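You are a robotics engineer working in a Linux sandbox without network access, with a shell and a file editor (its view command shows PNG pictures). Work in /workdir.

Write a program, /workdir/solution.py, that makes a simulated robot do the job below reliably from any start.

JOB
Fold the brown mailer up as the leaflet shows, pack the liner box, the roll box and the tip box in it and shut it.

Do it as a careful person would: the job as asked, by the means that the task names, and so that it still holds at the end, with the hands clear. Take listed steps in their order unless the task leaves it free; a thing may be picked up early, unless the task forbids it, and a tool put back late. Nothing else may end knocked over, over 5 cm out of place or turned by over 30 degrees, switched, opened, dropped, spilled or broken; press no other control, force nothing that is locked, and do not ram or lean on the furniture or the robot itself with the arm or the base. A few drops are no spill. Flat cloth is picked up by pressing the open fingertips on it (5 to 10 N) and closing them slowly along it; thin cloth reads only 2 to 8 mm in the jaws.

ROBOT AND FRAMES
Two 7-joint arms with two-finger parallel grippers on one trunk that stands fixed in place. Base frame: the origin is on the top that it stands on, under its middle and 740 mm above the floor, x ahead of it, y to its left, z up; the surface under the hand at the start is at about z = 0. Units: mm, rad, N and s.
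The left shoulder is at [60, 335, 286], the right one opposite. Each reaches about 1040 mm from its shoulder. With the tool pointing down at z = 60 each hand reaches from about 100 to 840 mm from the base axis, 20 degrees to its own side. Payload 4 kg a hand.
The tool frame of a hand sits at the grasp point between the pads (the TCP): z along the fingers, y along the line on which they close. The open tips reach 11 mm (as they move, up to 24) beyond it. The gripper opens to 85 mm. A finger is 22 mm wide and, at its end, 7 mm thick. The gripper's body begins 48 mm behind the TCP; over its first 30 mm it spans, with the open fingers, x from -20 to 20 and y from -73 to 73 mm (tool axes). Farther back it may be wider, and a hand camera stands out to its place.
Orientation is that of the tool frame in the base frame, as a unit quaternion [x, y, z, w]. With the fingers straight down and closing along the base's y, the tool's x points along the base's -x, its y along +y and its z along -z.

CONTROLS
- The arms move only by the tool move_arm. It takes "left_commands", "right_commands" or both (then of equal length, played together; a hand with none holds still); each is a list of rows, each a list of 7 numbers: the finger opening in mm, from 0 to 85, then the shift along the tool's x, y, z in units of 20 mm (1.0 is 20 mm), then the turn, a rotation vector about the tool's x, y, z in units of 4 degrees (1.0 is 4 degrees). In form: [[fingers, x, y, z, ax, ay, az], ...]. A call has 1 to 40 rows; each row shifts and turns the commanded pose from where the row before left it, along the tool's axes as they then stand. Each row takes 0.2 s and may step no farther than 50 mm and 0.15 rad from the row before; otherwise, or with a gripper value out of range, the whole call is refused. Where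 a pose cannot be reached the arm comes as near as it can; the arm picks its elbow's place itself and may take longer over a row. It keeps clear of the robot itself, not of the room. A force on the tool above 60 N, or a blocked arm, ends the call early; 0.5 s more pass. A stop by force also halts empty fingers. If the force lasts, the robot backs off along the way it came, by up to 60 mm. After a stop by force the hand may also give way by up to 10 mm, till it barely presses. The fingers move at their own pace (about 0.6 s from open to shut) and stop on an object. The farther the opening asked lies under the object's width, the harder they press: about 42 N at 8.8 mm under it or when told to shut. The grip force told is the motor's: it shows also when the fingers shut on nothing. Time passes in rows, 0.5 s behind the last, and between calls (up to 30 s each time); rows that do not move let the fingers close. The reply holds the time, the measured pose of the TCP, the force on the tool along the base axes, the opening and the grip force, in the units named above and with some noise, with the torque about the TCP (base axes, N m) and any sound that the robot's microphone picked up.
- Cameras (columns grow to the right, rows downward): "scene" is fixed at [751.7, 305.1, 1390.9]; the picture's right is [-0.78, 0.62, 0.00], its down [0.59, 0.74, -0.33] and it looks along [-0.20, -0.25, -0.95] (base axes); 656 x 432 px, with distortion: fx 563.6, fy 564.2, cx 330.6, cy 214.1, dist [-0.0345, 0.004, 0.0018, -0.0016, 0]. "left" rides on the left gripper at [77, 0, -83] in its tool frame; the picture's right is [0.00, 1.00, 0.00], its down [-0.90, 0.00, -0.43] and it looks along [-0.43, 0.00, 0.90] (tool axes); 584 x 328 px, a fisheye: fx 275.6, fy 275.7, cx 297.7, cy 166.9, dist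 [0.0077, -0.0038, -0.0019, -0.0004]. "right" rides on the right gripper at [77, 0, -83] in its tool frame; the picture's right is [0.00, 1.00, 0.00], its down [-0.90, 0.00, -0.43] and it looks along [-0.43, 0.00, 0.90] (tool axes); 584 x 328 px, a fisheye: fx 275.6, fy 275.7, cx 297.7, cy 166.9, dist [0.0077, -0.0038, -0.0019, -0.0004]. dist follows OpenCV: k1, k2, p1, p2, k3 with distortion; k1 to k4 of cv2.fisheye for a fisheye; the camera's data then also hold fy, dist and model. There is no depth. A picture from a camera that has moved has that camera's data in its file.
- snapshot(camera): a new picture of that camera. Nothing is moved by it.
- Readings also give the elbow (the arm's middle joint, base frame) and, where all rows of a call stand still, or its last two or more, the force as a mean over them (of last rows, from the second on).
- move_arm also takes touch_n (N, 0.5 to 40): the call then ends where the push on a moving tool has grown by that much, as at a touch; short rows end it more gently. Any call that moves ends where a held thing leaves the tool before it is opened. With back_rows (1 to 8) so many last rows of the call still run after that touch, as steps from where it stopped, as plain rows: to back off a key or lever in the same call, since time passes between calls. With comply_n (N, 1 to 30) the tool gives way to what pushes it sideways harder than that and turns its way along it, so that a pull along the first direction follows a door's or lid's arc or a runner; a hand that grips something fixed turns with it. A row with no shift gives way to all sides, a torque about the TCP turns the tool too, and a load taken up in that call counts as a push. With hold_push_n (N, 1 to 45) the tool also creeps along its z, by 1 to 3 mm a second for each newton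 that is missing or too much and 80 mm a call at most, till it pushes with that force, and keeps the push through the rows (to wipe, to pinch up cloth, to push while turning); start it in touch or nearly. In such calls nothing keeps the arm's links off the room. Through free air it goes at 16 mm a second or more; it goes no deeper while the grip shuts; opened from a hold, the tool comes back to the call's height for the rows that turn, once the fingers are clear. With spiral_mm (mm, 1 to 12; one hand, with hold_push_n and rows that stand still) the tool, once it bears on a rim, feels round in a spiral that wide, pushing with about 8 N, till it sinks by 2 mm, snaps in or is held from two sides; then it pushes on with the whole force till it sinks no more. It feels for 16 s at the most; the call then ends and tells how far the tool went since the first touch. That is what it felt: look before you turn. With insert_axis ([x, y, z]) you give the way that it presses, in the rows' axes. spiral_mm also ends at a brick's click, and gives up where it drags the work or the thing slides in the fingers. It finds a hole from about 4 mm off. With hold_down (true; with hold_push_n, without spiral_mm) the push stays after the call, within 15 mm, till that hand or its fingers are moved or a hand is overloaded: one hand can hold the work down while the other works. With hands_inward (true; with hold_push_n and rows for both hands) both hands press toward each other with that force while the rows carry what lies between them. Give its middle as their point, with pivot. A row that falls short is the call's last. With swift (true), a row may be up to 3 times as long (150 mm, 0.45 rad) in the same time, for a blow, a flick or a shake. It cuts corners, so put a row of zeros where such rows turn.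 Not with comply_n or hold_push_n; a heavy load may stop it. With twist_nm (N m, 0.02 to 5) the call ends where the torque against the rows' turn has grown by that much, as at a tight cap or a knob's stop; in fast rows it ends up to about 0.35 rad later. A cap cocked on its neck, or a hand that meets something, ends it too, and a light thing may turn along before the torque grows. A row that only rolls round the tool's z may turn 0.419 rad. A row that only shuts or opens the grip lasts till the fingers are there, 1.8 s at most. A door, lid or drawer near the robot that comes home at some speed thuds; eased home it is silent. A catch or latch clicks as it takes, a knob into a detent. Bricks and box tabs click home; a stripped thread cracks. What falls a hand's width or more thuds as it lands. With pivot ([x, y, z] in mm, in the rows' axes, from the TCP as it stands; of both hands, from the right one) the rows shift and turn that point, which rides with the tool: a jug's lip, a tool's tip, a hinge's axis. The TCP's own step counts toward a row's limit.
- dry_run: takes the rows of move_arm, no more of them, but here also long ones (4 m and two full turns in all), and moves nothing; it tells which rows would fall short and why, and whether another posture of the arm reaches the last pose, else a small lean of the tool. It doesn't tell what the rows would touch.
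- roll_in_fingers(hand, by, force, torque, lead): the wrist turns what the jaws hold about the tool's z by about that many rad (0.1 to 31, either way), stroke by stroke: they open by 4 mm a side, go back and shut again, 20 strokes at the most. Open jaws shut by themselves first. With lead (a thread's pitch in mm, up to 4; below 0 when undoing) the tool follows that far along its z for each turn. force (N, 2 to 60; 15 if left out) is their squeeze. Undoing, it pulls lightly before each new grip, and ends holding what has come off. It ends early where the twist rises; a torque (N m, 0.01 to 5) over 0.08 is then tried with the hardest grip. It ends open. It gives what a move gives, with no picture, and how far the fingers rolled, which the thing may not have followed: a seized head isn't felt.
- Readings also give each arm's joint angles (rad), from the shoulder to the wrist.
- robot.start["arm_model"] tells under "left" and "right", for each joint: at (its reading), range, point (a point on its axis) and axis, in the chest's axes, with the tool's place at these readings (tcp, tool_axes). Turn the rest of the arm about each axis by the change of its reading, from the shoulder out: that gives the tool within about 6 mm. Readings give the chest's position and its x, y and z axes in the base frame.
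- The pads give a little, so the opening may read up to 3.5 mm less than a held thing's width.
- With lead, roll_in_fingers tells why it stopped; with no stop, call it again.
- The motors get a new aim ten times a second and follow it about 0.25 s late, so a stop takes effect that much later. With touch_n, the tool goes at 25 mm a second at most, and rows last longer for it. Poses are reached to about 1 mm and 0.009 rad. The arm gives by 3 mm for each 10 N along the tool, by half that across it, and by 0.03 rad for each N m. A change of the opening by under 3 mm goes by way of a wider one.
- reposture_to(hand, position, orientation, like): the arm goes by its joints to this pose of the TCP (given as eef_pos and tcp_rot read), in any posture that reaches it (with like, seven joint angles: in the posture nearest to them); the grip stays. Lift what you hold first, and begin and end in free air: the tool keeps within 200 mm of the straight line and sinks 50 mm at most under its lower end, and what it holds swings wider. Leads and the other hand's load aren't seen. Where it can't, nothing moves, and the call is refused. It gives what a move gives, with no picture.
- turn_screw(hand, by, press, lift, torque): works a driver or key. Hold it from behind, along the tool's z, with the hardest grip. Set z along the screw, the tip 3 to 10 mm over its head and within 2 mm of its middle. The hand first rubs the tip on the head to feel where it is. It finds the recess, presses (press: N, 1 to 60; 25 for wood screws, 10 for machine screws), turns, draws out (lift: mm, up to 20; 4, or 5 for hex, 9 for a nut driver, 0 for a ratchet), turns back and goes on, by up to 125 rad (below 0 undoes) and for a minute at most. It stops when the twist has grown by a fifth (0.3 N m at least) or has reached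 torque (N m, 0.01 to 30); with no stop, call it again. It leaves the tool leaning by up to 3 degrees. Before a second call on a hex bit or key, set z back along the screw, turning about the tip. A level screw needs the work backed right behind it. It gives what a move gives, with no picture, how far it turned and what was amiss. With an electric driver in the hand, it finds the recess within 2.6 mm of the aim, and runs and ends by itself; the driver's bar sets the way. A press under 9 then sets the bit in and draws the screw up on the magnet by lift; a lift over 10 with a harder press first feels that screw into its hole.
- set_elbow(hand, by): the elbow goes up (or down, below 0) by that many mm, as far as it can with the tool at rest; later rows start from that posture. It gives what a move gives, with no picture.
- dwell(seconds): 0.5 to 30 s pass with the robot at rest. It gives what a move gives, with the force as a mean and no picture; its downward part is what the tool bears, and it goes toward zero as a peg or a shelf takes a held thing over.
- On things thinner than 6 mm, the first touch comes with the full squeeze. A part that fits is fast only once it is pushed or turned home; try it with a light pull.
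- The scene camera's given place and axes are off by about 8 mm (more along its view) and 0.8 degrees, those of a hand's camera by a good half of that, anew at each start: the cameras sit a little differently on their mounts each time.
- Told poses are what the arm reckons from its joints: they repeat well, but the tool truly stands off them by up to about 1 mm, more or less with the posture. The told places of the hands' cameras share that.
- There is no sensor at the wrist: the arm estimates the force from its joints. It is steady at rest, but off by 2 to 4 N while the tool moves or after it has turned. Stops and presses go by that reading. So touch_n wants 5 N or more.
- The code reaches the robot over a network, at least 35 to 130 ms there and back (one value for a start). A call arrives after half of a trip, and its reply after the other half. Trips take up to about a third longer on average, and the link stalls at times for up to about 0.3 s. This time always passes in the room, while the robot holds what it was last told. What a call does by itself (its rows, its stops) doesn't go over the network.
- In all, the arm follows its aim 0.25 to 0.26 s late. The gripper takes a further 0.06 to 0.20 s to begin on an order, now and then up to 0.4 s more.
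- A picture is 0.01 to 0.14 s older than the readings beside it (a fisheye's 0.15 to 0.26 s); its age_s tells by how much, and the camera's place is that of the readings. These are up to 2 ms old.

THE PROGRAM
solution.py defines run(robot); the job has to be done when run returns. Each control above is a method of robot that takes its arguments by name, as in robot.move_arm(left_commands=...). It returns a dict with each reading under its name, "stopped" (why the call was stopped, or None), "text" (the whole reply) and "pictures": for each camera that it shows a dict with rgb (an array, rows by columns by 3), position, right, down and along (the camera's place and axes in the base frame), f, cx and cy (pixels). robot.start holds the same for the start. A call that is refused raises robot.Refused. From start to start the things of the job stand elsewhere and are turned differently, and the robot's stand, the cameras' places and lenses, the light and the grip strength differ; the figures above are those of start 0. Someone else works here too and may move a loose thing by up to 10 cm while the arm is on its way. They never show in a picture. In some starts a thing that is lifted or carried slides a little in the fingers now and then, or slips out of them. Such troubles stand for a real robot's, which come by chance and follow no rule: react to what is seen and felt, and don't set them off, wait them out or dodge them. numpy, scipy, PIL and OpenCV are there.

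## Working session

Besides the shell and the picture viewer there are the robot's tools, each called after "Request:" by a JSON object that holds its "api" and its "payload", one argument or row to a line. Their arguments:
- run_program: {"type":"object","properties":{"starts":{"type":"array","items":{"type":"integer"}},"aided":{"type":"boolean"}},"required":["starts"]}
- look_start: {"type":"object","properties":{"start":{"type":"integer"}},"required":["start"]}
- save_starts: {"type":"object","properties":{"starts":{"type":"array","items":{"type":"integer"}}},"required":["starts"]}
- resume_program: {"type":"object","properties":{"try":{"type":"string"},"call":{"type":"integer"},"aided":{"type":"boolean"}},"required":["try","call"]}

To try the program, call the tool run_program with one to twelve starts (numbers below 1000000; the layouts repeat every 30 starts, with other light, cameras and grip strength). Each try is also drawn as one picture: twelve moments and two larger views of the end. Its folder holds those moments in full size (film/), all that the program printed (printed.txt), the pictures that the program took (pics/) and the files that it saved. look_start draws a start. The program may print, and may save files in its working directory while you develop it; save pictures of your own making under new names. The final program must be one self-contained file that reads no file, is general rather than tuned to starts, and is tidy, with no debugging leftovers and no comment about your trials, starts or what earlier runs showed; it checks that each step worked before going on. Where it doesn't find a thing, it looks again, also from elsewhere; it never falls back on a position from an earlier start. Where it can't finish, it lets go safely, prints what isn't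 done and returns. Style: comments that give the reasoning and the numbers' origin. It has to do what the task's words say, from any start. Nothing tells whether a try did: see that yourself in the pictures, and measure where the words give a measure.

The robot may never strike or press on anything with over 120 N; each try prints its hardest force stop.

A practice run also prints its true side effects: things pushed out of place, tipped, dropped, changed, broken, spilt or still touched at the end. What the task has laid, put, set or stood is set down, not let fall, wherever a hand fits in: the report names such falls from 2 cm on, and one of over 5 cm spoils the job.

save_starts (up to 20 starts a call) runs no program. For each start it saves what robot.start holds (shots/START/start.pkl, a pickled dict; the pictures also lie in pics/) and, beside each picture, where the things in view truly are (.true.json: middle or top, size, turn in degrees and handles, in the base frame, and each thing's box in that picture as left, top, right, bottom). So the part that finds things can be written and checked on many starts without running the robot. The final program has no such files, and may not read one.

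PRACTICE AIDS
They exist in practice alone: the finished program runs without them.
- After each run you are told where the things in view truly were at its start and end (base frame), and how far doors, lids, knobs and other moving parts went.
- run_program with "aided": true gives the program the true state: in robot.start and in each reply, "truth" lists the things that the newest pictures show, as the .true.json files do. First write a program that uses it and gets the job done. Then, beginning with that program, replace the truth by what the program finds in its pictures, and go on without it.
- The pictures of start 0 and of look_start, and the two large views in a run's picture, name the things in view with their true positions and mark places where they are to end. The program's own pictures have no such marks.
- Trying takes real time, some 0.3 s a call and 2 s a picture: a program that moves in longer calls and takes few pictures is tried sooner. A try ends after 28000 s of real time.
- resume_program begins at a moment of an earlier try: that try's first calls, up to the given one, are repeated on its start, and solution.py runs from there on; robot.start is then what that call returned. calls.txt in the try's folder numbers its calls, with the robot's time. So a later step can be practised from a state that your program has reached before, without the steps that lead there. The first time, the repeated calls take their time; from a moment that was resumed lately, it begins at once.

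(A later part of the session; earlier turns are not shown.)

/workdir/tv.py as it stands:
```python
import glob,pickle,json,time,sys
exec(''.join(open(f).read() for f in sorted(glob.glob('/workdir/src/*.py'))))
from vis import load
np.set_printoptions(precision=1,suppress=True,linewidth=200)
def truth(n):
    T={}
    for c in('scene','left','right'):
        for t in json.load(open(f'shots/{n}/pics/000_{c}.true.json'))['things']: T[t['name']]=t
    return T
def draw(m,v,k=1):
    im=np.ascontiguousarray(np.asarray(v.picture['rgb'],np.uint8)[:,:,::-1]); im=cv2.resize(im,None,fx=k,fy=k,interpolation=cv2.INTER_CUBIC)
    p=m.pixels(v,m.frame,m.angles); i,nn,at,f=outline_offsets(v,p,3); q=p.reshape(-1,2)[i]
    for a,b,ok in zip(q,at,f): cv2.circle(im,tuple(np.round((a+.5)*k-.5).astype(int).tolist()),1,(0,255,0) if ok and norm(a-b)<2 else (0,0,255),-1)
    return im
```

View /workdir/runs/047_start19/film.png

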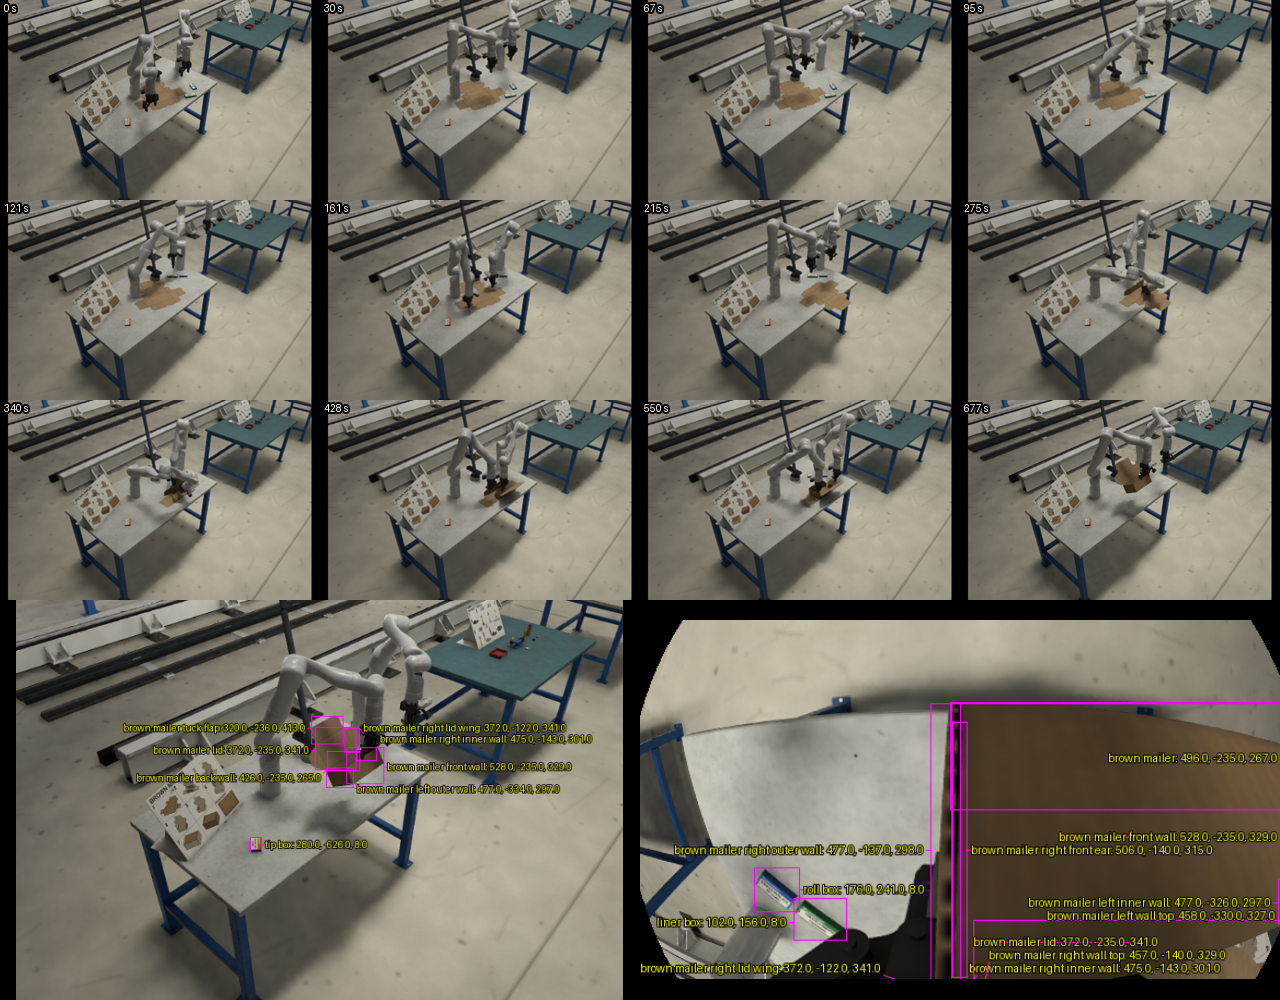

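```bash
cd /workdir && grep -h -B6 -E "slipped|missed the" runs/04[1-4]*/log.txt | grep -E "hover_over (roll|tip|liner)|slipped|missed|g3[0-9]|g40.*(park|pick)" | sed -E 's/ +/ /g' | cut -c1-170 | head -30; echo; cat runs/047_start6/log.txt | sed -E 's/ +/ /g; s/\[ /[/g; s/ \]/]/g' | sed -n '/=== 3/,/=== 4/p' | grep -E "FIT|RBE|RFE|LBE|LFE|IW" | cut -c1-190; echo;  cat runs/047_start6/log.txt | sed -E 's/ +/ /g; s/\[ /[/g; s/ \]/]/g' | sed -n '/=== 7/,$p' | cut -c1-280
```

```text
hover_over roll box ('right', np.float64(151.30226154880594)) [373.2 153. ] -29 err [ 1.2 -0. ] 0
#18 R[283 209 41] F[1 2 1] g38 park | M[-0 -0 y-0] TEXT right joints allow a turn about the tool's z of: [3.316, -4.189] stopped in row 23 (right hand): the held thing le
Turning the blank: the box slipped out of the fingers
hover_over roll box ('right', np.float64(94.04744708352541)) [379.2 154.9] 94 err [ 0.2 -3.1] 0
#16 R[379 154 3] F[0 0 1] g38 pick | M[2 -0 y-0] TEXT right joints allow a turn about the tool's z of: [4.363, -3.142]
Turning the blank: missed the roll box
hover_over tip box ('right', np.float64(41.735315643369525)) [ 660.7 -104.5] 42 err [ 1.7 -1.5] 1
#31 R[ 660 -107 2] F[0 0 0] g40 pick | M[0 1 y0] TEXT right joints allow a turn about the tool's z of: [3.84, -3.142]
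Turning the blank: missed the tip box
hover_over roll box ('left', np.float64(43.20560900937796)) [109. -41.7] 43 err [-1. -0.7] 0
#35 L[109 -41 3] F[1 1 0] g38 pick | M[-0 -1 y0] 
Turning the blank: missed the roll box
hover_over liner box ('right', np.float64(64.48583475552621)) [181.4 170.7] 64 err [-1.6 -0.3] -1
#87 R[181 170 8] F[-1 -1 1] g40 !r sw-26 pick | M[1 -1 y1] 
#88 R[181 170 38] F[ 1 0 -1] g40 !r sw-27 pick | M[1 -1 y1] 
#89 R[206 111 41] F[0 1 2] g34 !r sw-29 park | M[1 -1 y1] TEXT stopped in row 10 (right hand): the held thing left the tool; the commanded pose is now the measured one
Turning the blank: the box slipped out of the fingers

#235 R[138 35 30] F[0 1 0] !r sw19 q4=2.44 fold_ears | M[-0 1 y0] RBE 47 BW 83 
#236 R[63 29 33] F[1 -1 2] fold_ears | M[-0 1 y0] RBE 142 BW 76 
#238 R[161 20 104] F[-2 1 -1] fold_ears | M[-0 2 y0] RBE 84 
#241 R[137 -37 26] F[-2 -5 1] !r sw3 q4=2.46 fold_ears | M[1 2 y0] RFE 40 FW 93 
#242 R[64 -28 32] F[-2 -1 1] fold_ears | M[1 2 y0] RFE 149 FW 82 
#244 R[161 -21 101] F[-2 -2 1] fold_ears | M[1 2 y0] RFE 88 
FIT 0.96 at [334.3 12.1] -92.3 true-est M[-1 1 y0] FW 81/82 BW 75/76 lid -30/-31 RFE 87/88 RBE 86/84 RIW 1/0 LFE -19/-19 LBE -14/-14
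#266 R[204 -7 63] F[2 -1 2] crease_inner_wall | M[-1 1 y0] RIW 58 RWT 13 
#267 R[248 -7 90] F[0 0 0] crease_inner_wall | M[-1 1 y0] RIW 25 RWT 0 
FIT 0.96 at [334.4 12.1] -92.4 true-est M[-1 1 y0] FW 81/82 BW 74/76 lid -30/-31 RFE 88/88 RBE 85/84 RIW 25/25 LFE -19/-19 LBE -14/-14
#279 L[-138 35 31] F[-1 3 -1] fold_ears | M[-2 2 y0] LBE 48 BW 87 
#280 L[-64 29 33] F[0 1 0] fold_ears | M[-2 2 y0] LBE 142 BW 74 
#282 L[-162 19 103] F[-1 2 0] fold_ears | M[-2 2 y0] LBE 84 
#285 L[-138 -36 26] F[-2 4 4] !l sw-8 q4=2.51 fold_ears | M[-3 2 y-1] LFE 41 FW 92 
#286 L[-65 -27 30] F[-1 6 4] !l sw-16 fold_ears | M[-3 3 y-1] LFE 152 FW 83 
#288 L[-162 -22 100] F[-2 5 4] !l sw-12 fold_ears | M[-3 3 y-1] LFE 90 
FIT 0.98 at [336.7 13.7] -92.9 true-est M[-1 0 y-0] FW 81/81 BW 72/74 lid -30/-31 RFE 88/88 RBE 86/84 RIW 24/25 LFE 87/90 LBE 84/84 LIW 0/0
#310 L[-206 -6 65] F[-4 -3 7] crease_inner_wall | M[-1 1 y-0] LIW 61 LWT 8 
#311 L[-247 -6 90] F[2 -1 -1] crease_inner_wall | M[-1 1 y-0] LIW 26 LWT -0 
FIT 0.98 at [337. 13.9] -92.9 true-est M[-1 1 y-0] FW 81/81 BW 72/74 lid -30/-31 RFE 88/88 RBE 85/84 RIW 24/25 LFE 87/90 LBE 85/84 LIW 25/26

=== 7 fold the tuck flap after call 459 wall 2534
#460 L[-95 -32 85] F[-1 2 0] g28 !l sw13 q4=2.43 hold_wall | M[-1 2 y0] 
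#461 L[-95 -22 48] F[-1 2 0] g10 !l sw15 q4=2.46 hold_wall | M[0 2 y0] 
#462 L[-94 -21 42] F[-3 0 16] g10 !l sw16 q4=2.47 hold_wall | M[0 2 y0] 
#464 R[32 107 281] F[2 0 -2] grip_tuck | M[0 2 y0] 
#465 R[32 88 199] F[2 -2 -1] g3 grip_tuck | M[0 2 y0] lid -9 
#466 R[32 129 169] F[0 5 7] g3 !r sw-42 q7=-3.05 fold_tuck | M[0 2 y0] TF 91 lid -36 BW 85 TEXT right hand out of reach, approached as far as the arm can: row 13 (row 13: the arm would meet the robot's body; short by 4.0 mm and 0.087 rad)
Tuck flap: a pose was out of reach
#467 R[32 128 171] F[-1 1 1] g23 !r sw-42 q7=-3.04 recover | M[0 2 y0] TF 72 lid -27 
#468 R[32 72 210] F[-2 1 -2] g23 !r sw-46 recover | M[0 2 y0] TF 47 lid -6 
#469 L[-94 -22 22] F[0 2 0] g30 !l sw17 q4=2.48 recover | M[0 2 y0] 
#470 L[-94 -49 87] F[0 2 -2] g30 !l sw13 q4=2.46 recover | M[0 2 y0] 
#471 L[285 113 290] F[1 0 1] g30 R[389 -21 291] F[-1 0 -1] g23 !r sw-25 look_from | M[0 2 y0] TF 42 
#472 L[325 141 290] F[1 0 0] R[324 -140 290] F[1 2 -1] look_from | M[0 2 y0] 
FIT 0.97 at [337. 12.8] -92.9 true-est M[-1 1 y-0] lid -15/-6 TF 45/42 RLW 96/93 LLW 96/94
=== 8 shut the lid after call 476 wall 2678
#478 L[-103 -35 83] F[-1 -2 -2] !l sw25 q4=2.41 shut_lid | M[-1 1 y-0] 
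#479 L[-101 -34 71] F[-2 -8 27] !l sw24 q4=2.43 shut_lid | M[-1 1 y-0] 
#481 R[25 58 258] F[1 -1 -1] shut_lid | M[-0 1 y-0] 
#482 R[25 57 178] F[-2 1 0] shut_lid | M[-0 1 y-0] 
#483 R[25 -35 158] F[1 -1 1] g58 shut_lid | M[-0 1 y-0] lid 42 
#484 R[25 -19 108] F[-2 -3 3] g54 !r sw-4 q7=-3.06 shut_lid | M[-0 1 y-0] TF 112 lid 51 
#485 R[25 -24 96] F[-2 0 2] g54 !r sw-17 q7=-3.08 shut_lid | M[-0 1 y-0] lid 58 
#486 R[25 -48 90] F[-1 1 1] g71 shut_lid | M[-0 1 y-0] TF 97 lid 81 
#487 R[25 -49 80] F[1 0 2] g70 shut_lid | M[-0 1 y-0] lid 90 TF 90 
#488 dwell | M[-0 2 y-0] 
#489 R[26 -49 119] F[2 0 -2] g70 shut_lid | M[-0 2 y-0] 
#490 L[-103 -35 80] F[0 -2 -4] !l sw24 q4=2.41 shut_lid | M[-0 2 y-0] 
#491 L[307 126 290] F[-4 1 -4] R[289 -11 298] F[0 0 0] g70 look_from | M[-0 2 y-0] 
#492 L[325 140 290] F[-3 -1 -5] R[326 -141 290] F[-2 -1 -1] look_from | M[-0 2 y-0] 
FIT 0.99 at [336.9 12.] -93.1 true-est M[-1 2 y0] lid 92/90 TF 90/90 RLW 96/93 LLW 96/94
END call 496 wall 2869 {'FW': 90, 'LFE': 90, 'RFE': 90, 'RLW': 93, 'lid': 90, 'BW': 85, 'RBE': 89, 'LBE': 90, 'RIW': 87, 'RWT': 93, 'LIW': 87, 'LWT': 94, 'TF': 90, 'LOW': 89, 'ROW': 90, 'LLW': 94}
```

```bash
cd /workdir && cat geo.py | head -60; cat ik.py
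```

```text
import numpy as np, cv2
src=open('/workdir/lib0.py').read().split('class Rig')[0]; exec(src)
def at(P,R,g=0,off=(0,0,0)): return (np.asarray(P,float)-R@(V(0,0,tipz(g))+off),R,g)
def hand_boxes(g):
    t=tipz(g); B=[]   # name,x0,x1,y0,y1,z0,z1 tool frame
    for s in(1,-1):
        def add(n,x,y0,y1,z0,z1): B.append((n,-x,x,*sorted((s*y0,s*y1)),z0,z1))
        add('pad',11,g/2,g/2+7,t-37,t); add('back',11,g/2+7,g/2+12,t-44,t-5)
        w0=g/2+30; w1=np.interp(g,[0,40,85],[62,67,73])
        for k in range(6):
            z1=t-46+(-68-t+46)*k/6; z0=t-46+(-68-t+46)*(k+1)/6; w=w0+(w1-w0)*(k+1)/6
            add('link',14,g/2*(1-k/6),w,z0,z1); add('link',19.5,g/2*(1-k/6),w-14,z0,z1)
        add('link',14,0,w1,-85,-68)
    B+=[('palm',-20,20,-40,40,-80,-48),('cam',0,98,-22,22,-115,-80),('block',-53,0,-25,25,-122,-80),('vis',0,90,-45,45,-181,-136)]
    return B
def hand_sdf(pose,P):
    p,R,g=pose; q=(P-p)@R; D={}
    for n,x0,x1,y0,y1,z0,z1 in hand_boxes(g):
        d=np.maximum(V(x0,y0,z0)-q,q-V(x1,y1,z1)); d=np.linalg.norm(np.maximum(d,0),axis=1)+np.minimum(d.max(1),0); D[n]=min(D.get(n,1e9),d.min())
    for n,r,z0,z1 in(('body',38,-136,-80),('wrist',46,-350,-136)):
        d=np.stack([np.hypot(q[:,0],q[:,1])-r,np.maximum(z0-q[:,2],q[:,2]-z1)],1); D[n]=(np.linalg.norm(np.maximum(d,0),axis=1)+np.minimum(d.max(1),0)).min()
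    return D
def hand_pts(pose):
    p,R,g=pose; P=[]
    for n,x0,x1,y0,y1,z0,z1 in hand_boxes(g):
        P.append(np.stack(np.meshgrid(*[np.linspace(a,b,2+int((b-a)/12)) for a,b in((x0,x1),(y0,y1),(z0,z1))]),-1).reshape(-1,3))
    t=np.linspace(0,6.28,24)
    for z in np.arange(-80,-351,-10): r=38 if z>-136 else 46; P.append(np.stack([r*np.cos(t),r*np.sin(t),z+0*t],1))
    return np.vstack(P)@R.T+p
def fill(poly,st=4):
    poly=np.array(poly,float); lo,hi=poly.min(0),poly.max(0)
    G=np.stack(np.meshgrid(np.arange(lo[0],hi[0],st),np.arange(lo[1],hi[1],st)),-1).reshape(-1,2)
    G=[q for q in G if cv2.pointPolygonTest(poly.astype(np.float32),tuple(map(float,q)),False)>=0]
    for a,b in zip(poly,np.roll(poly,-1,0)): G+=list(np.linspace(a,b,2+int(np.linalg.norm(b-a)/2)))
    G=np.array(G); return np.column_stack([G,np.full(len(G),1.5)])
def rect(x0,x1,y0,y1): return[(x0,y0),(x1,y0),(x1,y1),(x0,y1)]
PAN={'B':(None,None,None,rect(-98,98,-59,59)),'FW':('B',(0,-59),(-1,0),rect(-96.5,96.5,-130,-59)),'BW':('B',(0,59),(1,0),rect(-96.5,96.5,59,130)),
 'lid':('BW',(0,130.1),(1,0),rect(-87,87,130,244.6)),'TF':('lid',(0,244.6),(1,0),[(-83,244.6),(83,244.6),(83,295),(70,309),(-70,309),(-83,295)])}
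for s,n in((1,'R'),(-1,'L')):
    m=lambda P,t=1:[(s*x,t*y) for x,y in P]; ear=[(95,62),(150,62),(150,112),(125,126),(95,129)]
    PAN[n+'FE']=('FW',(95*s,0),(0,-s),m(ear,-1)); PAN[n+'BE']=('BW',(95*s,0),(0,-s),m(ear))
    PAN[n+'LW']=('lid',(87*s,0),(0,-s),m([(87,133),(100,135),(125,150),(150,182),(150,217),(87,238)]))
    PAN[n+'OW']=('B',(98.3*s,0),(0,-s),m(rect(98.3,169.3,-60,60))); PAN[n+'WT']=(n+'OW',(169.3*s,0),(0,-s),m(rect(169.3,176,-57,57)))
    PAN[n+'IW']=(n+'WT',(176*s,0),(0,-s),m([(176,-57),(246.5,-53),(246.5,53),(176,57)]))
PTS={k:fill(v[3]) for k,v in PAN.items()}
def move(k,P,A):
    while PAN[k][0]:
        par,o,ax,_=PAN[k]; o=V(*o,1.5); P=(P-o)@rot([*ax,0],A.get(k,A.get(k[1:],0))).T+o; k=par
    return P
def clear(pose,A,lim=8,skip=()):
    o=[]
    for k in PAN:
        if k in skip or k=='B': continue
        D=hand_sdf(pose,move(k,PTS[k],A))
        o+=[f'{k}:{n} {d-1.5:.0f}' for n,d in D.items() if d-1.5<lim and(n!='back' or d<D['pad']-1)]
    P=hand_pts(pose); s=-(P-pose[0])@pose[1][:,2]; z=P[s>20,2].min()
    if z<lim+3:o.append(f'table {z:.0f}')
    return ', '.join(o)
def hh(a,b):
    D=hand_sdf(a,hand_pts(b)); n=min(D,key=D.get); return f'HH {n} {D[n]:.0f}'
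exec(open('tv.py').read())
S=pickle.load(open('shots/3/start.pkl','rb'))
def fk(h,q):
    m=S['arm_model'][h]; R=np.eye(3); t=np.zeros(3); pts=[]
    for a,p,ax,x in zip(m['at'],m['point'],m['axis'],q):
        p=vec(*p); pts.append(R@p+t+(0,0,285.6)); Q=Rotation.from_rotvec(vec(*ax)/norm(vec(*ax))*(x-a)).as_matrix(); t=R@(p-Q@p)+t; R=R@Q
    return R@vec(*m['tcp'])+t+(0,0,285.6),R@np.array(m['tool_axes']).T,pts
def swivel(h,pts):
    w=pts[5]-SHOULDER[h]; w/=norm(w); e=pts[3]-SHOULDER[h]; e-=w*(e@w); up=vec(0,0,1)-w*w[2]; up/=norm(up)
    return np.degrees(np.arctan2(e@np.cross(w,up)*(1 if h=='right' else -1),e@up))
def ik(h,pose,sw,q0):
    def r(q):
        p,R,pts=fk(h,q); return [*(p-pose.p)/100,*Rotation.from_matrix(R.T@pose.R).as_rotvec(),(swivel(h,pts)-sw)/57]
    return least_squares(r,q0).x
if __name__=='__main__':
    np.set_printoptions(precision=2)
    for sw in(0,10,20,30):
        for s,h in HAND.items():
            q=ik(h,tip_at((325,-s*140,290),upright(180)),sw,[-.3,.25,-1,1.7,.2,1.3,2.2]); print(sw,h,q,fk(h,q)[2][3])
    for n in(27,0,4): 
        T=pickle.load(open(f'shots/{n}/start.pkl','rb')); print(n,[swivel(h,fk(h,T[h+'_joint angles'])[2]) for h in HANDS])
```

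```bash
cd /workdir && ls && wc -l src/*.py && cat src/4_arms.py
```

```text
c1.py
chk.py
dev.py
ed.py
geo.py
geo0.py
ik.py
lay.py
lg
lib0.py
lib1.py
mk
mont.py
pics
runs
shots
sm
solution.py
src
st.py
stages.py
stages_039.py
start0
stub.py
t1.py
t2.py
t3.py
tab.py
tv.py
v
vis.py
  156 src/1_geometry.py
  117 src/2_model.py
  220 src/3_vision.py
  272 src/4_arms.py
  179 src/5_look.py
  204 src/6_boxes.py
  382 src/7_folds.py
  174 src/8_job.py
 1704 total

# -------------------------------------------------------------------- moving

# The last joint stops where the camera points back at the arm's own elbow, so
# each hand turns only within the full circle that begins at this azimuth.
AZIMUTH_FROM = {'right': -130, 'left': -230}
# By the arm model, the wrist lies 310 behind the TCP and keeps 243 to 735 from the shoulder.
WRIST = 310
REACH = (260, 718)


def attitude(R, hand):
    """Base-frame tool axes as (tipping, azimuth), the azimuth within that wrist's own circle."""
    tip = tipping(-R[:, 2])
    azimuth = heading(Rotation.from_rotvec(-tip).apply(R[:, 0]))
    return tip, (azimuth - AZIMUTH_FROM[hand]) % 360 + AZIMUTH_FROM[hand]


def wrist_turn(pose, hand):
    """About how far the last joint is from the middle of its range at this base-frame pose."""
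    return abs(attitude(pose.R, hand)[1] - heading(pose.p - SHOULDER[hand]))


def within_wrist(hand, point, azimuth):
    """The azimuth nearest to this one that leaves the last joint (175 either way) some room at that place."""
    middle = heading(point - SHOULDER[hand]) + (15 if hand == 'right' else -15)
    return float(np.clip(azimuth, middle - 155, middle + 155))


def posture(model, chest, hand, pose):
    """Joint angles for a base-frame pose, by the arm's model, with the elbow up and swung 17 degrees outward."""
    side = 1 if hand == 'right' else -1

    def misses(joints):
        R, shift, places = np.eye(3), chest, []
        for angle, at, point, axis in zip(joints, model['at'], np.array(model['point']), np.array(model['axis'])):
            places.append(R @ point + shift)
            step = turn(axis / norm(axis), np.degrees(angle - at))
            R, shift = R @ step, R @ (point - step @ point) + shift
        elbow, wrist = places[3] - SHOULDER[hand], places[5] - SHOULDER[hand]
        outward = turn((0, 0, 1), heading(wrist))[:, 1] * -side
        return [*(R @ model['tcp'] + shift - pose.p) / 300,
                *Rotation.from_matrix(pose.R.T @ R @ np.transpose(model['tool_axes'])).as_rotvec(),
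                elbow @ outward / norm(np.cross(elbow, wrist / norm(wrist))) - sind(17)]

    toward = np.radians(heading(pose.p - SHOULDER[hand]))
    last = side * (np.radians(attitude(pose.R, hand)[1]) - toward) - .3
    return least_squares(misses, [side * toward - .5, .5, -.7, 1.6, .25, 1.2, last], max_nfev=20).x.tolist()


def reaching(hand, point, azimuth, gap=0):
    """The base-frame pose with the tips at `point`, leaning no more than the arm needs, and that lean."""
    outward = vec(*point) - SHOULDER[hand]
    across = turn((0, 0, 1), heading(outward))[:, 1]
    for angle in sorted(range(-30, 31), key=abs):
        pose = tip_at(point, turn(across, angle) @ upright(azimuth), gap)
        if REACH[0] < norm(pose.p - WRIST * pose.R[:, 2] - SHOULDER[hand]) < REACH[1]:
            break
    return pose, abs(angle)


def eased(hand, pose):
    """A base-frame pose, tipped about its fingertips as far as it takes to keep the wrist 252 from the shoulder."""
    wrist = pose.p - WRIST * pose.R[:, 2] - SHOULDER[hand]
    axis = np.cross(wrist / norm(wrist), pose.R[:, 2])
    if norm(wrist) >= 252:
        return pose
    angle = min(15, np.degrees((252 - norm(wrist)) / WRIST / norm(axis)))
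    return tip_at(pose.tip, turn(axis / norm(axis), angle) @ pose.R, pose.gap)


def rows_between(a, b, count):
    """`count` equal move_arm rows that lead from one pose to the other."""
    rotvec = Rotation.from_matrix(a.R.T @ b.R).as_rotvec() / count
    rows, R = [], a.R
    for i in range(1, count + 1):
        gap = np.clip(a.gap + (b.gap - a.gap) * i / count, 0, 85)
        rows.append([float(n) for n in (gap, *(R.T @ (b.p - a.p) / count / 20), *(np.degrees(rotvec) / 4))])
        R = R @ Rotation.from_rotvec(rotvec).as_matrix()
    return rows


class Arms:
    """Moves the hands through poses given in the working frame, `self.frame`."""

    def __init__(self, robot):
        self.robot, self.reply, self.frame = robot, robot.start, BASE
        self.aim = {hand: self.measured(hand, self.gap(hand)) for hand in HANDS}
        self.held = {}
        self.pressing = set()
        self.clicks = 0

    def gap(self, hand):
        return float(np.clip(self.reply[hand + '_finger_gap'], 0, 85))

    def measured(self, hand, gap):
        R = Rotation.from_quat(self.reply[hand + '_tcp_rot']).as_matrix()
        return Pose(vec(*self.reply[hand + '_eef_pos']), R, gap)

    def rebase(self, hand):
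        """Rows are relative: take up the measured pose wherever the robot has changed its own aim."""
        self.aim[hand] = self.measured(hand, self.aim[hand].gap)

    def pose(self, hand):
        return self.frame.into(self.aim[hand])

    def tip(self, hand):
        return self.frame.into(self.measured(hand, self.gap(hand))).tip

    def call(self, control, **arguments):
        try:
            reply = getattr(self.robot, control)(**arguments)
        except self.robot.Refused as refusal:
            raise Trouble(f'{control} was refused: {refusal}')
        if control != 'snapshot':
            self.reply = reply
        self.clicks += reply['text'].count('click')
        return reply

    def view(self, camera):
        return View(camera, self.call('snapshot', camera=camera)['pictures'][camera])

    def wait(self, seconds):
        self.call('dwell', seconds=seconds)

    def move(self, paths, step=40, **options):
        """Play {hand: poses} together, at most `step` mm a row.  Tells whether a touch ended it."""
        length = max(map(len, paths.values()))
        goals = [{hand: eased(hand, self.frame.out(path[min(i, len(path) - 1)])) for hand, path in paths.items()}
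                 for i in range(length)]
        for _ in range(6):
            rows, owner, aim = {hand: [] for hand in paths}, [], self.aim
            for i, goal in enumerate(goals):
                count = max(1, *(int(np.ceil(max(norm(goal[hand].p - aim[hand].p) / step,
                                                 Rotation.from_matrix(aim[hand].R.T @ goal[hand].R).magnitude() / .135)))
                                 for hand in paths))
                for hand in paths:
                    rows[hand] += rows_between(aim[hand], goal[hand], count)
                owner, aim = owner + [i] * count, goal
            self.aim.update(aim)
            row = self.play(rows, options)
            if row is None or 'touch_n' in options and 'as much as was asked' in self.reply['text']:
                return row is not None
            if 'held thing' not in self.reply['text']:
                raise Trouble(self.reply['stopped'])
            # The grip's watch also fires when card merely slides off the fingers: go on from there.
            goals = goals[owner[row]:]
        raise Trouble('the move was stopped again and again')

    def play(self, rows, options):
        """Send rows, 40 to a call.  Gives the index of the row at which the robot stopped, if it did."""
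        total = len(next(iter(rows.values())))
        for first in range(0, total, 40):
            reply = self.call('move_arm', **{hand + '_commands': part[first:first + 40] for hand, part in rows.items()},
                              **options)
            short = [float(mm) for mm in re.findall(r'short by ([\d.]+) mm', reply['text'])]
            lost = [hand for hand, width in self.held.items() if self.gap(hand) < width - 4.5]
            if reply['stopped'] or max(short, default=0) > 3 or lost:
                for hand in HANDS:
                    self.rebase(hand)
                if lost:
                    self.held.clear()
                    raise Trouble('the box slipped out of the fingers')
                if not reply['stopped']:
                    raise Trouble('a pose was out of reach')
                row = re.search(r'stopped in row (\d+)', reply['text'])
                return min(first + int(row.group(1)) - 1, total - 1) if row else first
        return None

    def go(self, hand, *poses, step=40, **options):
        return self.move({hand: poses}, step, **options)

    def can_reach(self, paths):
        """Whether the robot says that it can follow {hand: poses}, which also keeps it clear of itself."""
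        rows = {}
        for hand, path in paths.items():
            poses = [self.aim[hand], *(eased(hand, self.frame.out(pose)) for pose in path)]
            poses += poses[-1:] * (max(map(len, paths.values())) - len(path))
            rows[hand + '_commands'] = [rows_between(a, b, 1)[0] for a, b in zip(poses, poses[1:])]
        try:
            return 'every row is in reach' in self.robot.dry_run(**rows)['text']
        except self.robot.Refused:
            return False

    def between(self, hand, a, b):
        """Poses from a on to b, the wrist turning the way round that its last joint allows."""
        (tip_a, from_a), (tip_b, to_b) = (attitude(self.frame.R @ pose.R, hand) for pose in (a, b))
        return [Pose(a.p + (b.p - a.p) * u, self.frame.R.T @ tilted(tip_a + (tip_b - tip_a) * u, from_a + (to_b - from_a) * u),
                     a.gap + (b.gap - a.gap) * u)
                for u in np.linspace(0, 1, 2 + int(abs(to_b - from_a) // 45))[1:]]

    def swing(self, hand, azimuth):
        """Turn the hand on the spot, by the joints, as near to that base-frame azimuth as the wrist gets here.

        Turned by rows, the arm shares the turn among all joints, and the elbow drifts into their limits.
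        """
        now, start = self.aim[hand], self.robot.start
        pose = Pose(now.p, upright(within_wrist(hand, now.p, attitude(upright(azimuth), hand)[1])), now.gap)
        try:
            self.call('reposture_to', hand=hand, position=pose.p.tolist(),
                      orientation=Rotation.from_matrix(pose.R).as_quat().tolist(),
                      like=posture(start['arm_model'][hand], vec(*start['chest position']), hand, pose))
        except Trouble:
            return
        self.aim[hand] = pose
        if self.reply['stopped']:
            self.rebase(hand)
            raise Trouble(self.reply['stopped'])

    def face(self, poses, height):
        """Get ready to travel to these poses: rise to `height` and make any large turn there."""
        for hand, pose in poses.items():
            azimuth = attitude(self.frame.R @ pose.R, hand)[1]
            if abs(azimuth - attitude(self.aim[hand].R, hand)[1]) > 60:
                if self.aim[hand].p[2] < height:
                    self.go(hand, self.pose(hand).raised(height))
                self.swing(hand, azimuth)

    def route(self, poses, height):
        """Ways for one or both hands to their poses, with the TCP at `height` or more in between, as {hand: poses}.

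        The robot does not keep its hands apart, so each first moves out to its
        own side, there goes forward or back, and only then comes in.
        """
        legs = {}
        for hand, pose in poses.items():
            start, end = self.aim[hand].raised(height), self.frame.out(pose).raised(height)
            y = (max if hand == 'left' else min)(start.p[1], end.p[1])
            a, b = (self.frame.into(at.shifted(0, y - at.p[1], 0)) for at in (start, end))
            legs[hand] = [self.frame.into(start), a], self.between(hand, a, b), [pose.raised(height), pose]
        longest = max(len(across) for _, across, _ in legs.values())
        return {hand: out + across + across[-1:] * (longest - len(across)) + back for hand, (out, across, back) in legs.items()}

    def travel(self, poses, height):
        self.face(poses, height)
        self.move(self.route(poses, height))

    def unwind(self):
        """Lift both hands and turn their cameras forward; a wrist may start at either end of its range."""
        paths = {}
        for side, hand in HAND.items():
            pose = self.pose(hand).raised(330)
            forearm = heading(pose.p - WRIST * pose.R[:, 2] - self.reply[hand + '_elbow'])
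            rough = forearm + side * np.degrees(self.reply[hand + '_joint angles'][6])
            azimuth = rough + wrap(attitude(pose.R, hand)[1] - rough)
            paths[hand] = [pose] + [Pose(pose.p, upright(a), 0) for a in np.linspace(azimuth, 0, 5)[1:]]
        self.move(paths)

    def feel(self, hand, *by, newtons=6):
        """Move slowly by that much or until the tool touches something.  Tells whether it did."""
        return self.go(hand, self.pose(hand).shifted(*by), step=3, touch_n=newtons)

    def press(self, hand, newtons, direction=(0, 0, -1)):
        """Push, and keep pushing while the other hand works."""
        pose = self.pose(hand)
        self.pressing.add(hand)
        self.go(hand, *[pose] * 8, hold_push_n=newtons, hold_down=True,
                insert_axis=[float(n) for n in pose.R.T @ direction])
        self.rebase(hand)
        if -vec(*self.reply[hand + '_contact_force']) @ self.frame.R @ direction < newtons / 2:
            raise Trouble('found nothing to press on')

    def let_go(self, hand, gap=None):
        """End a push, by opening or else by lifting.  The robot's aim lay deeper than the tool stood."""
        pose = self.pose(hand)
        if gap:
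            self.go(hand, *[pose.opened(gap)] * 3)
        else:
            self.go(hand, pose.shifted(0, 0, 18))
        self.pressing.discard(hand)
        self.rebase(hand)
```

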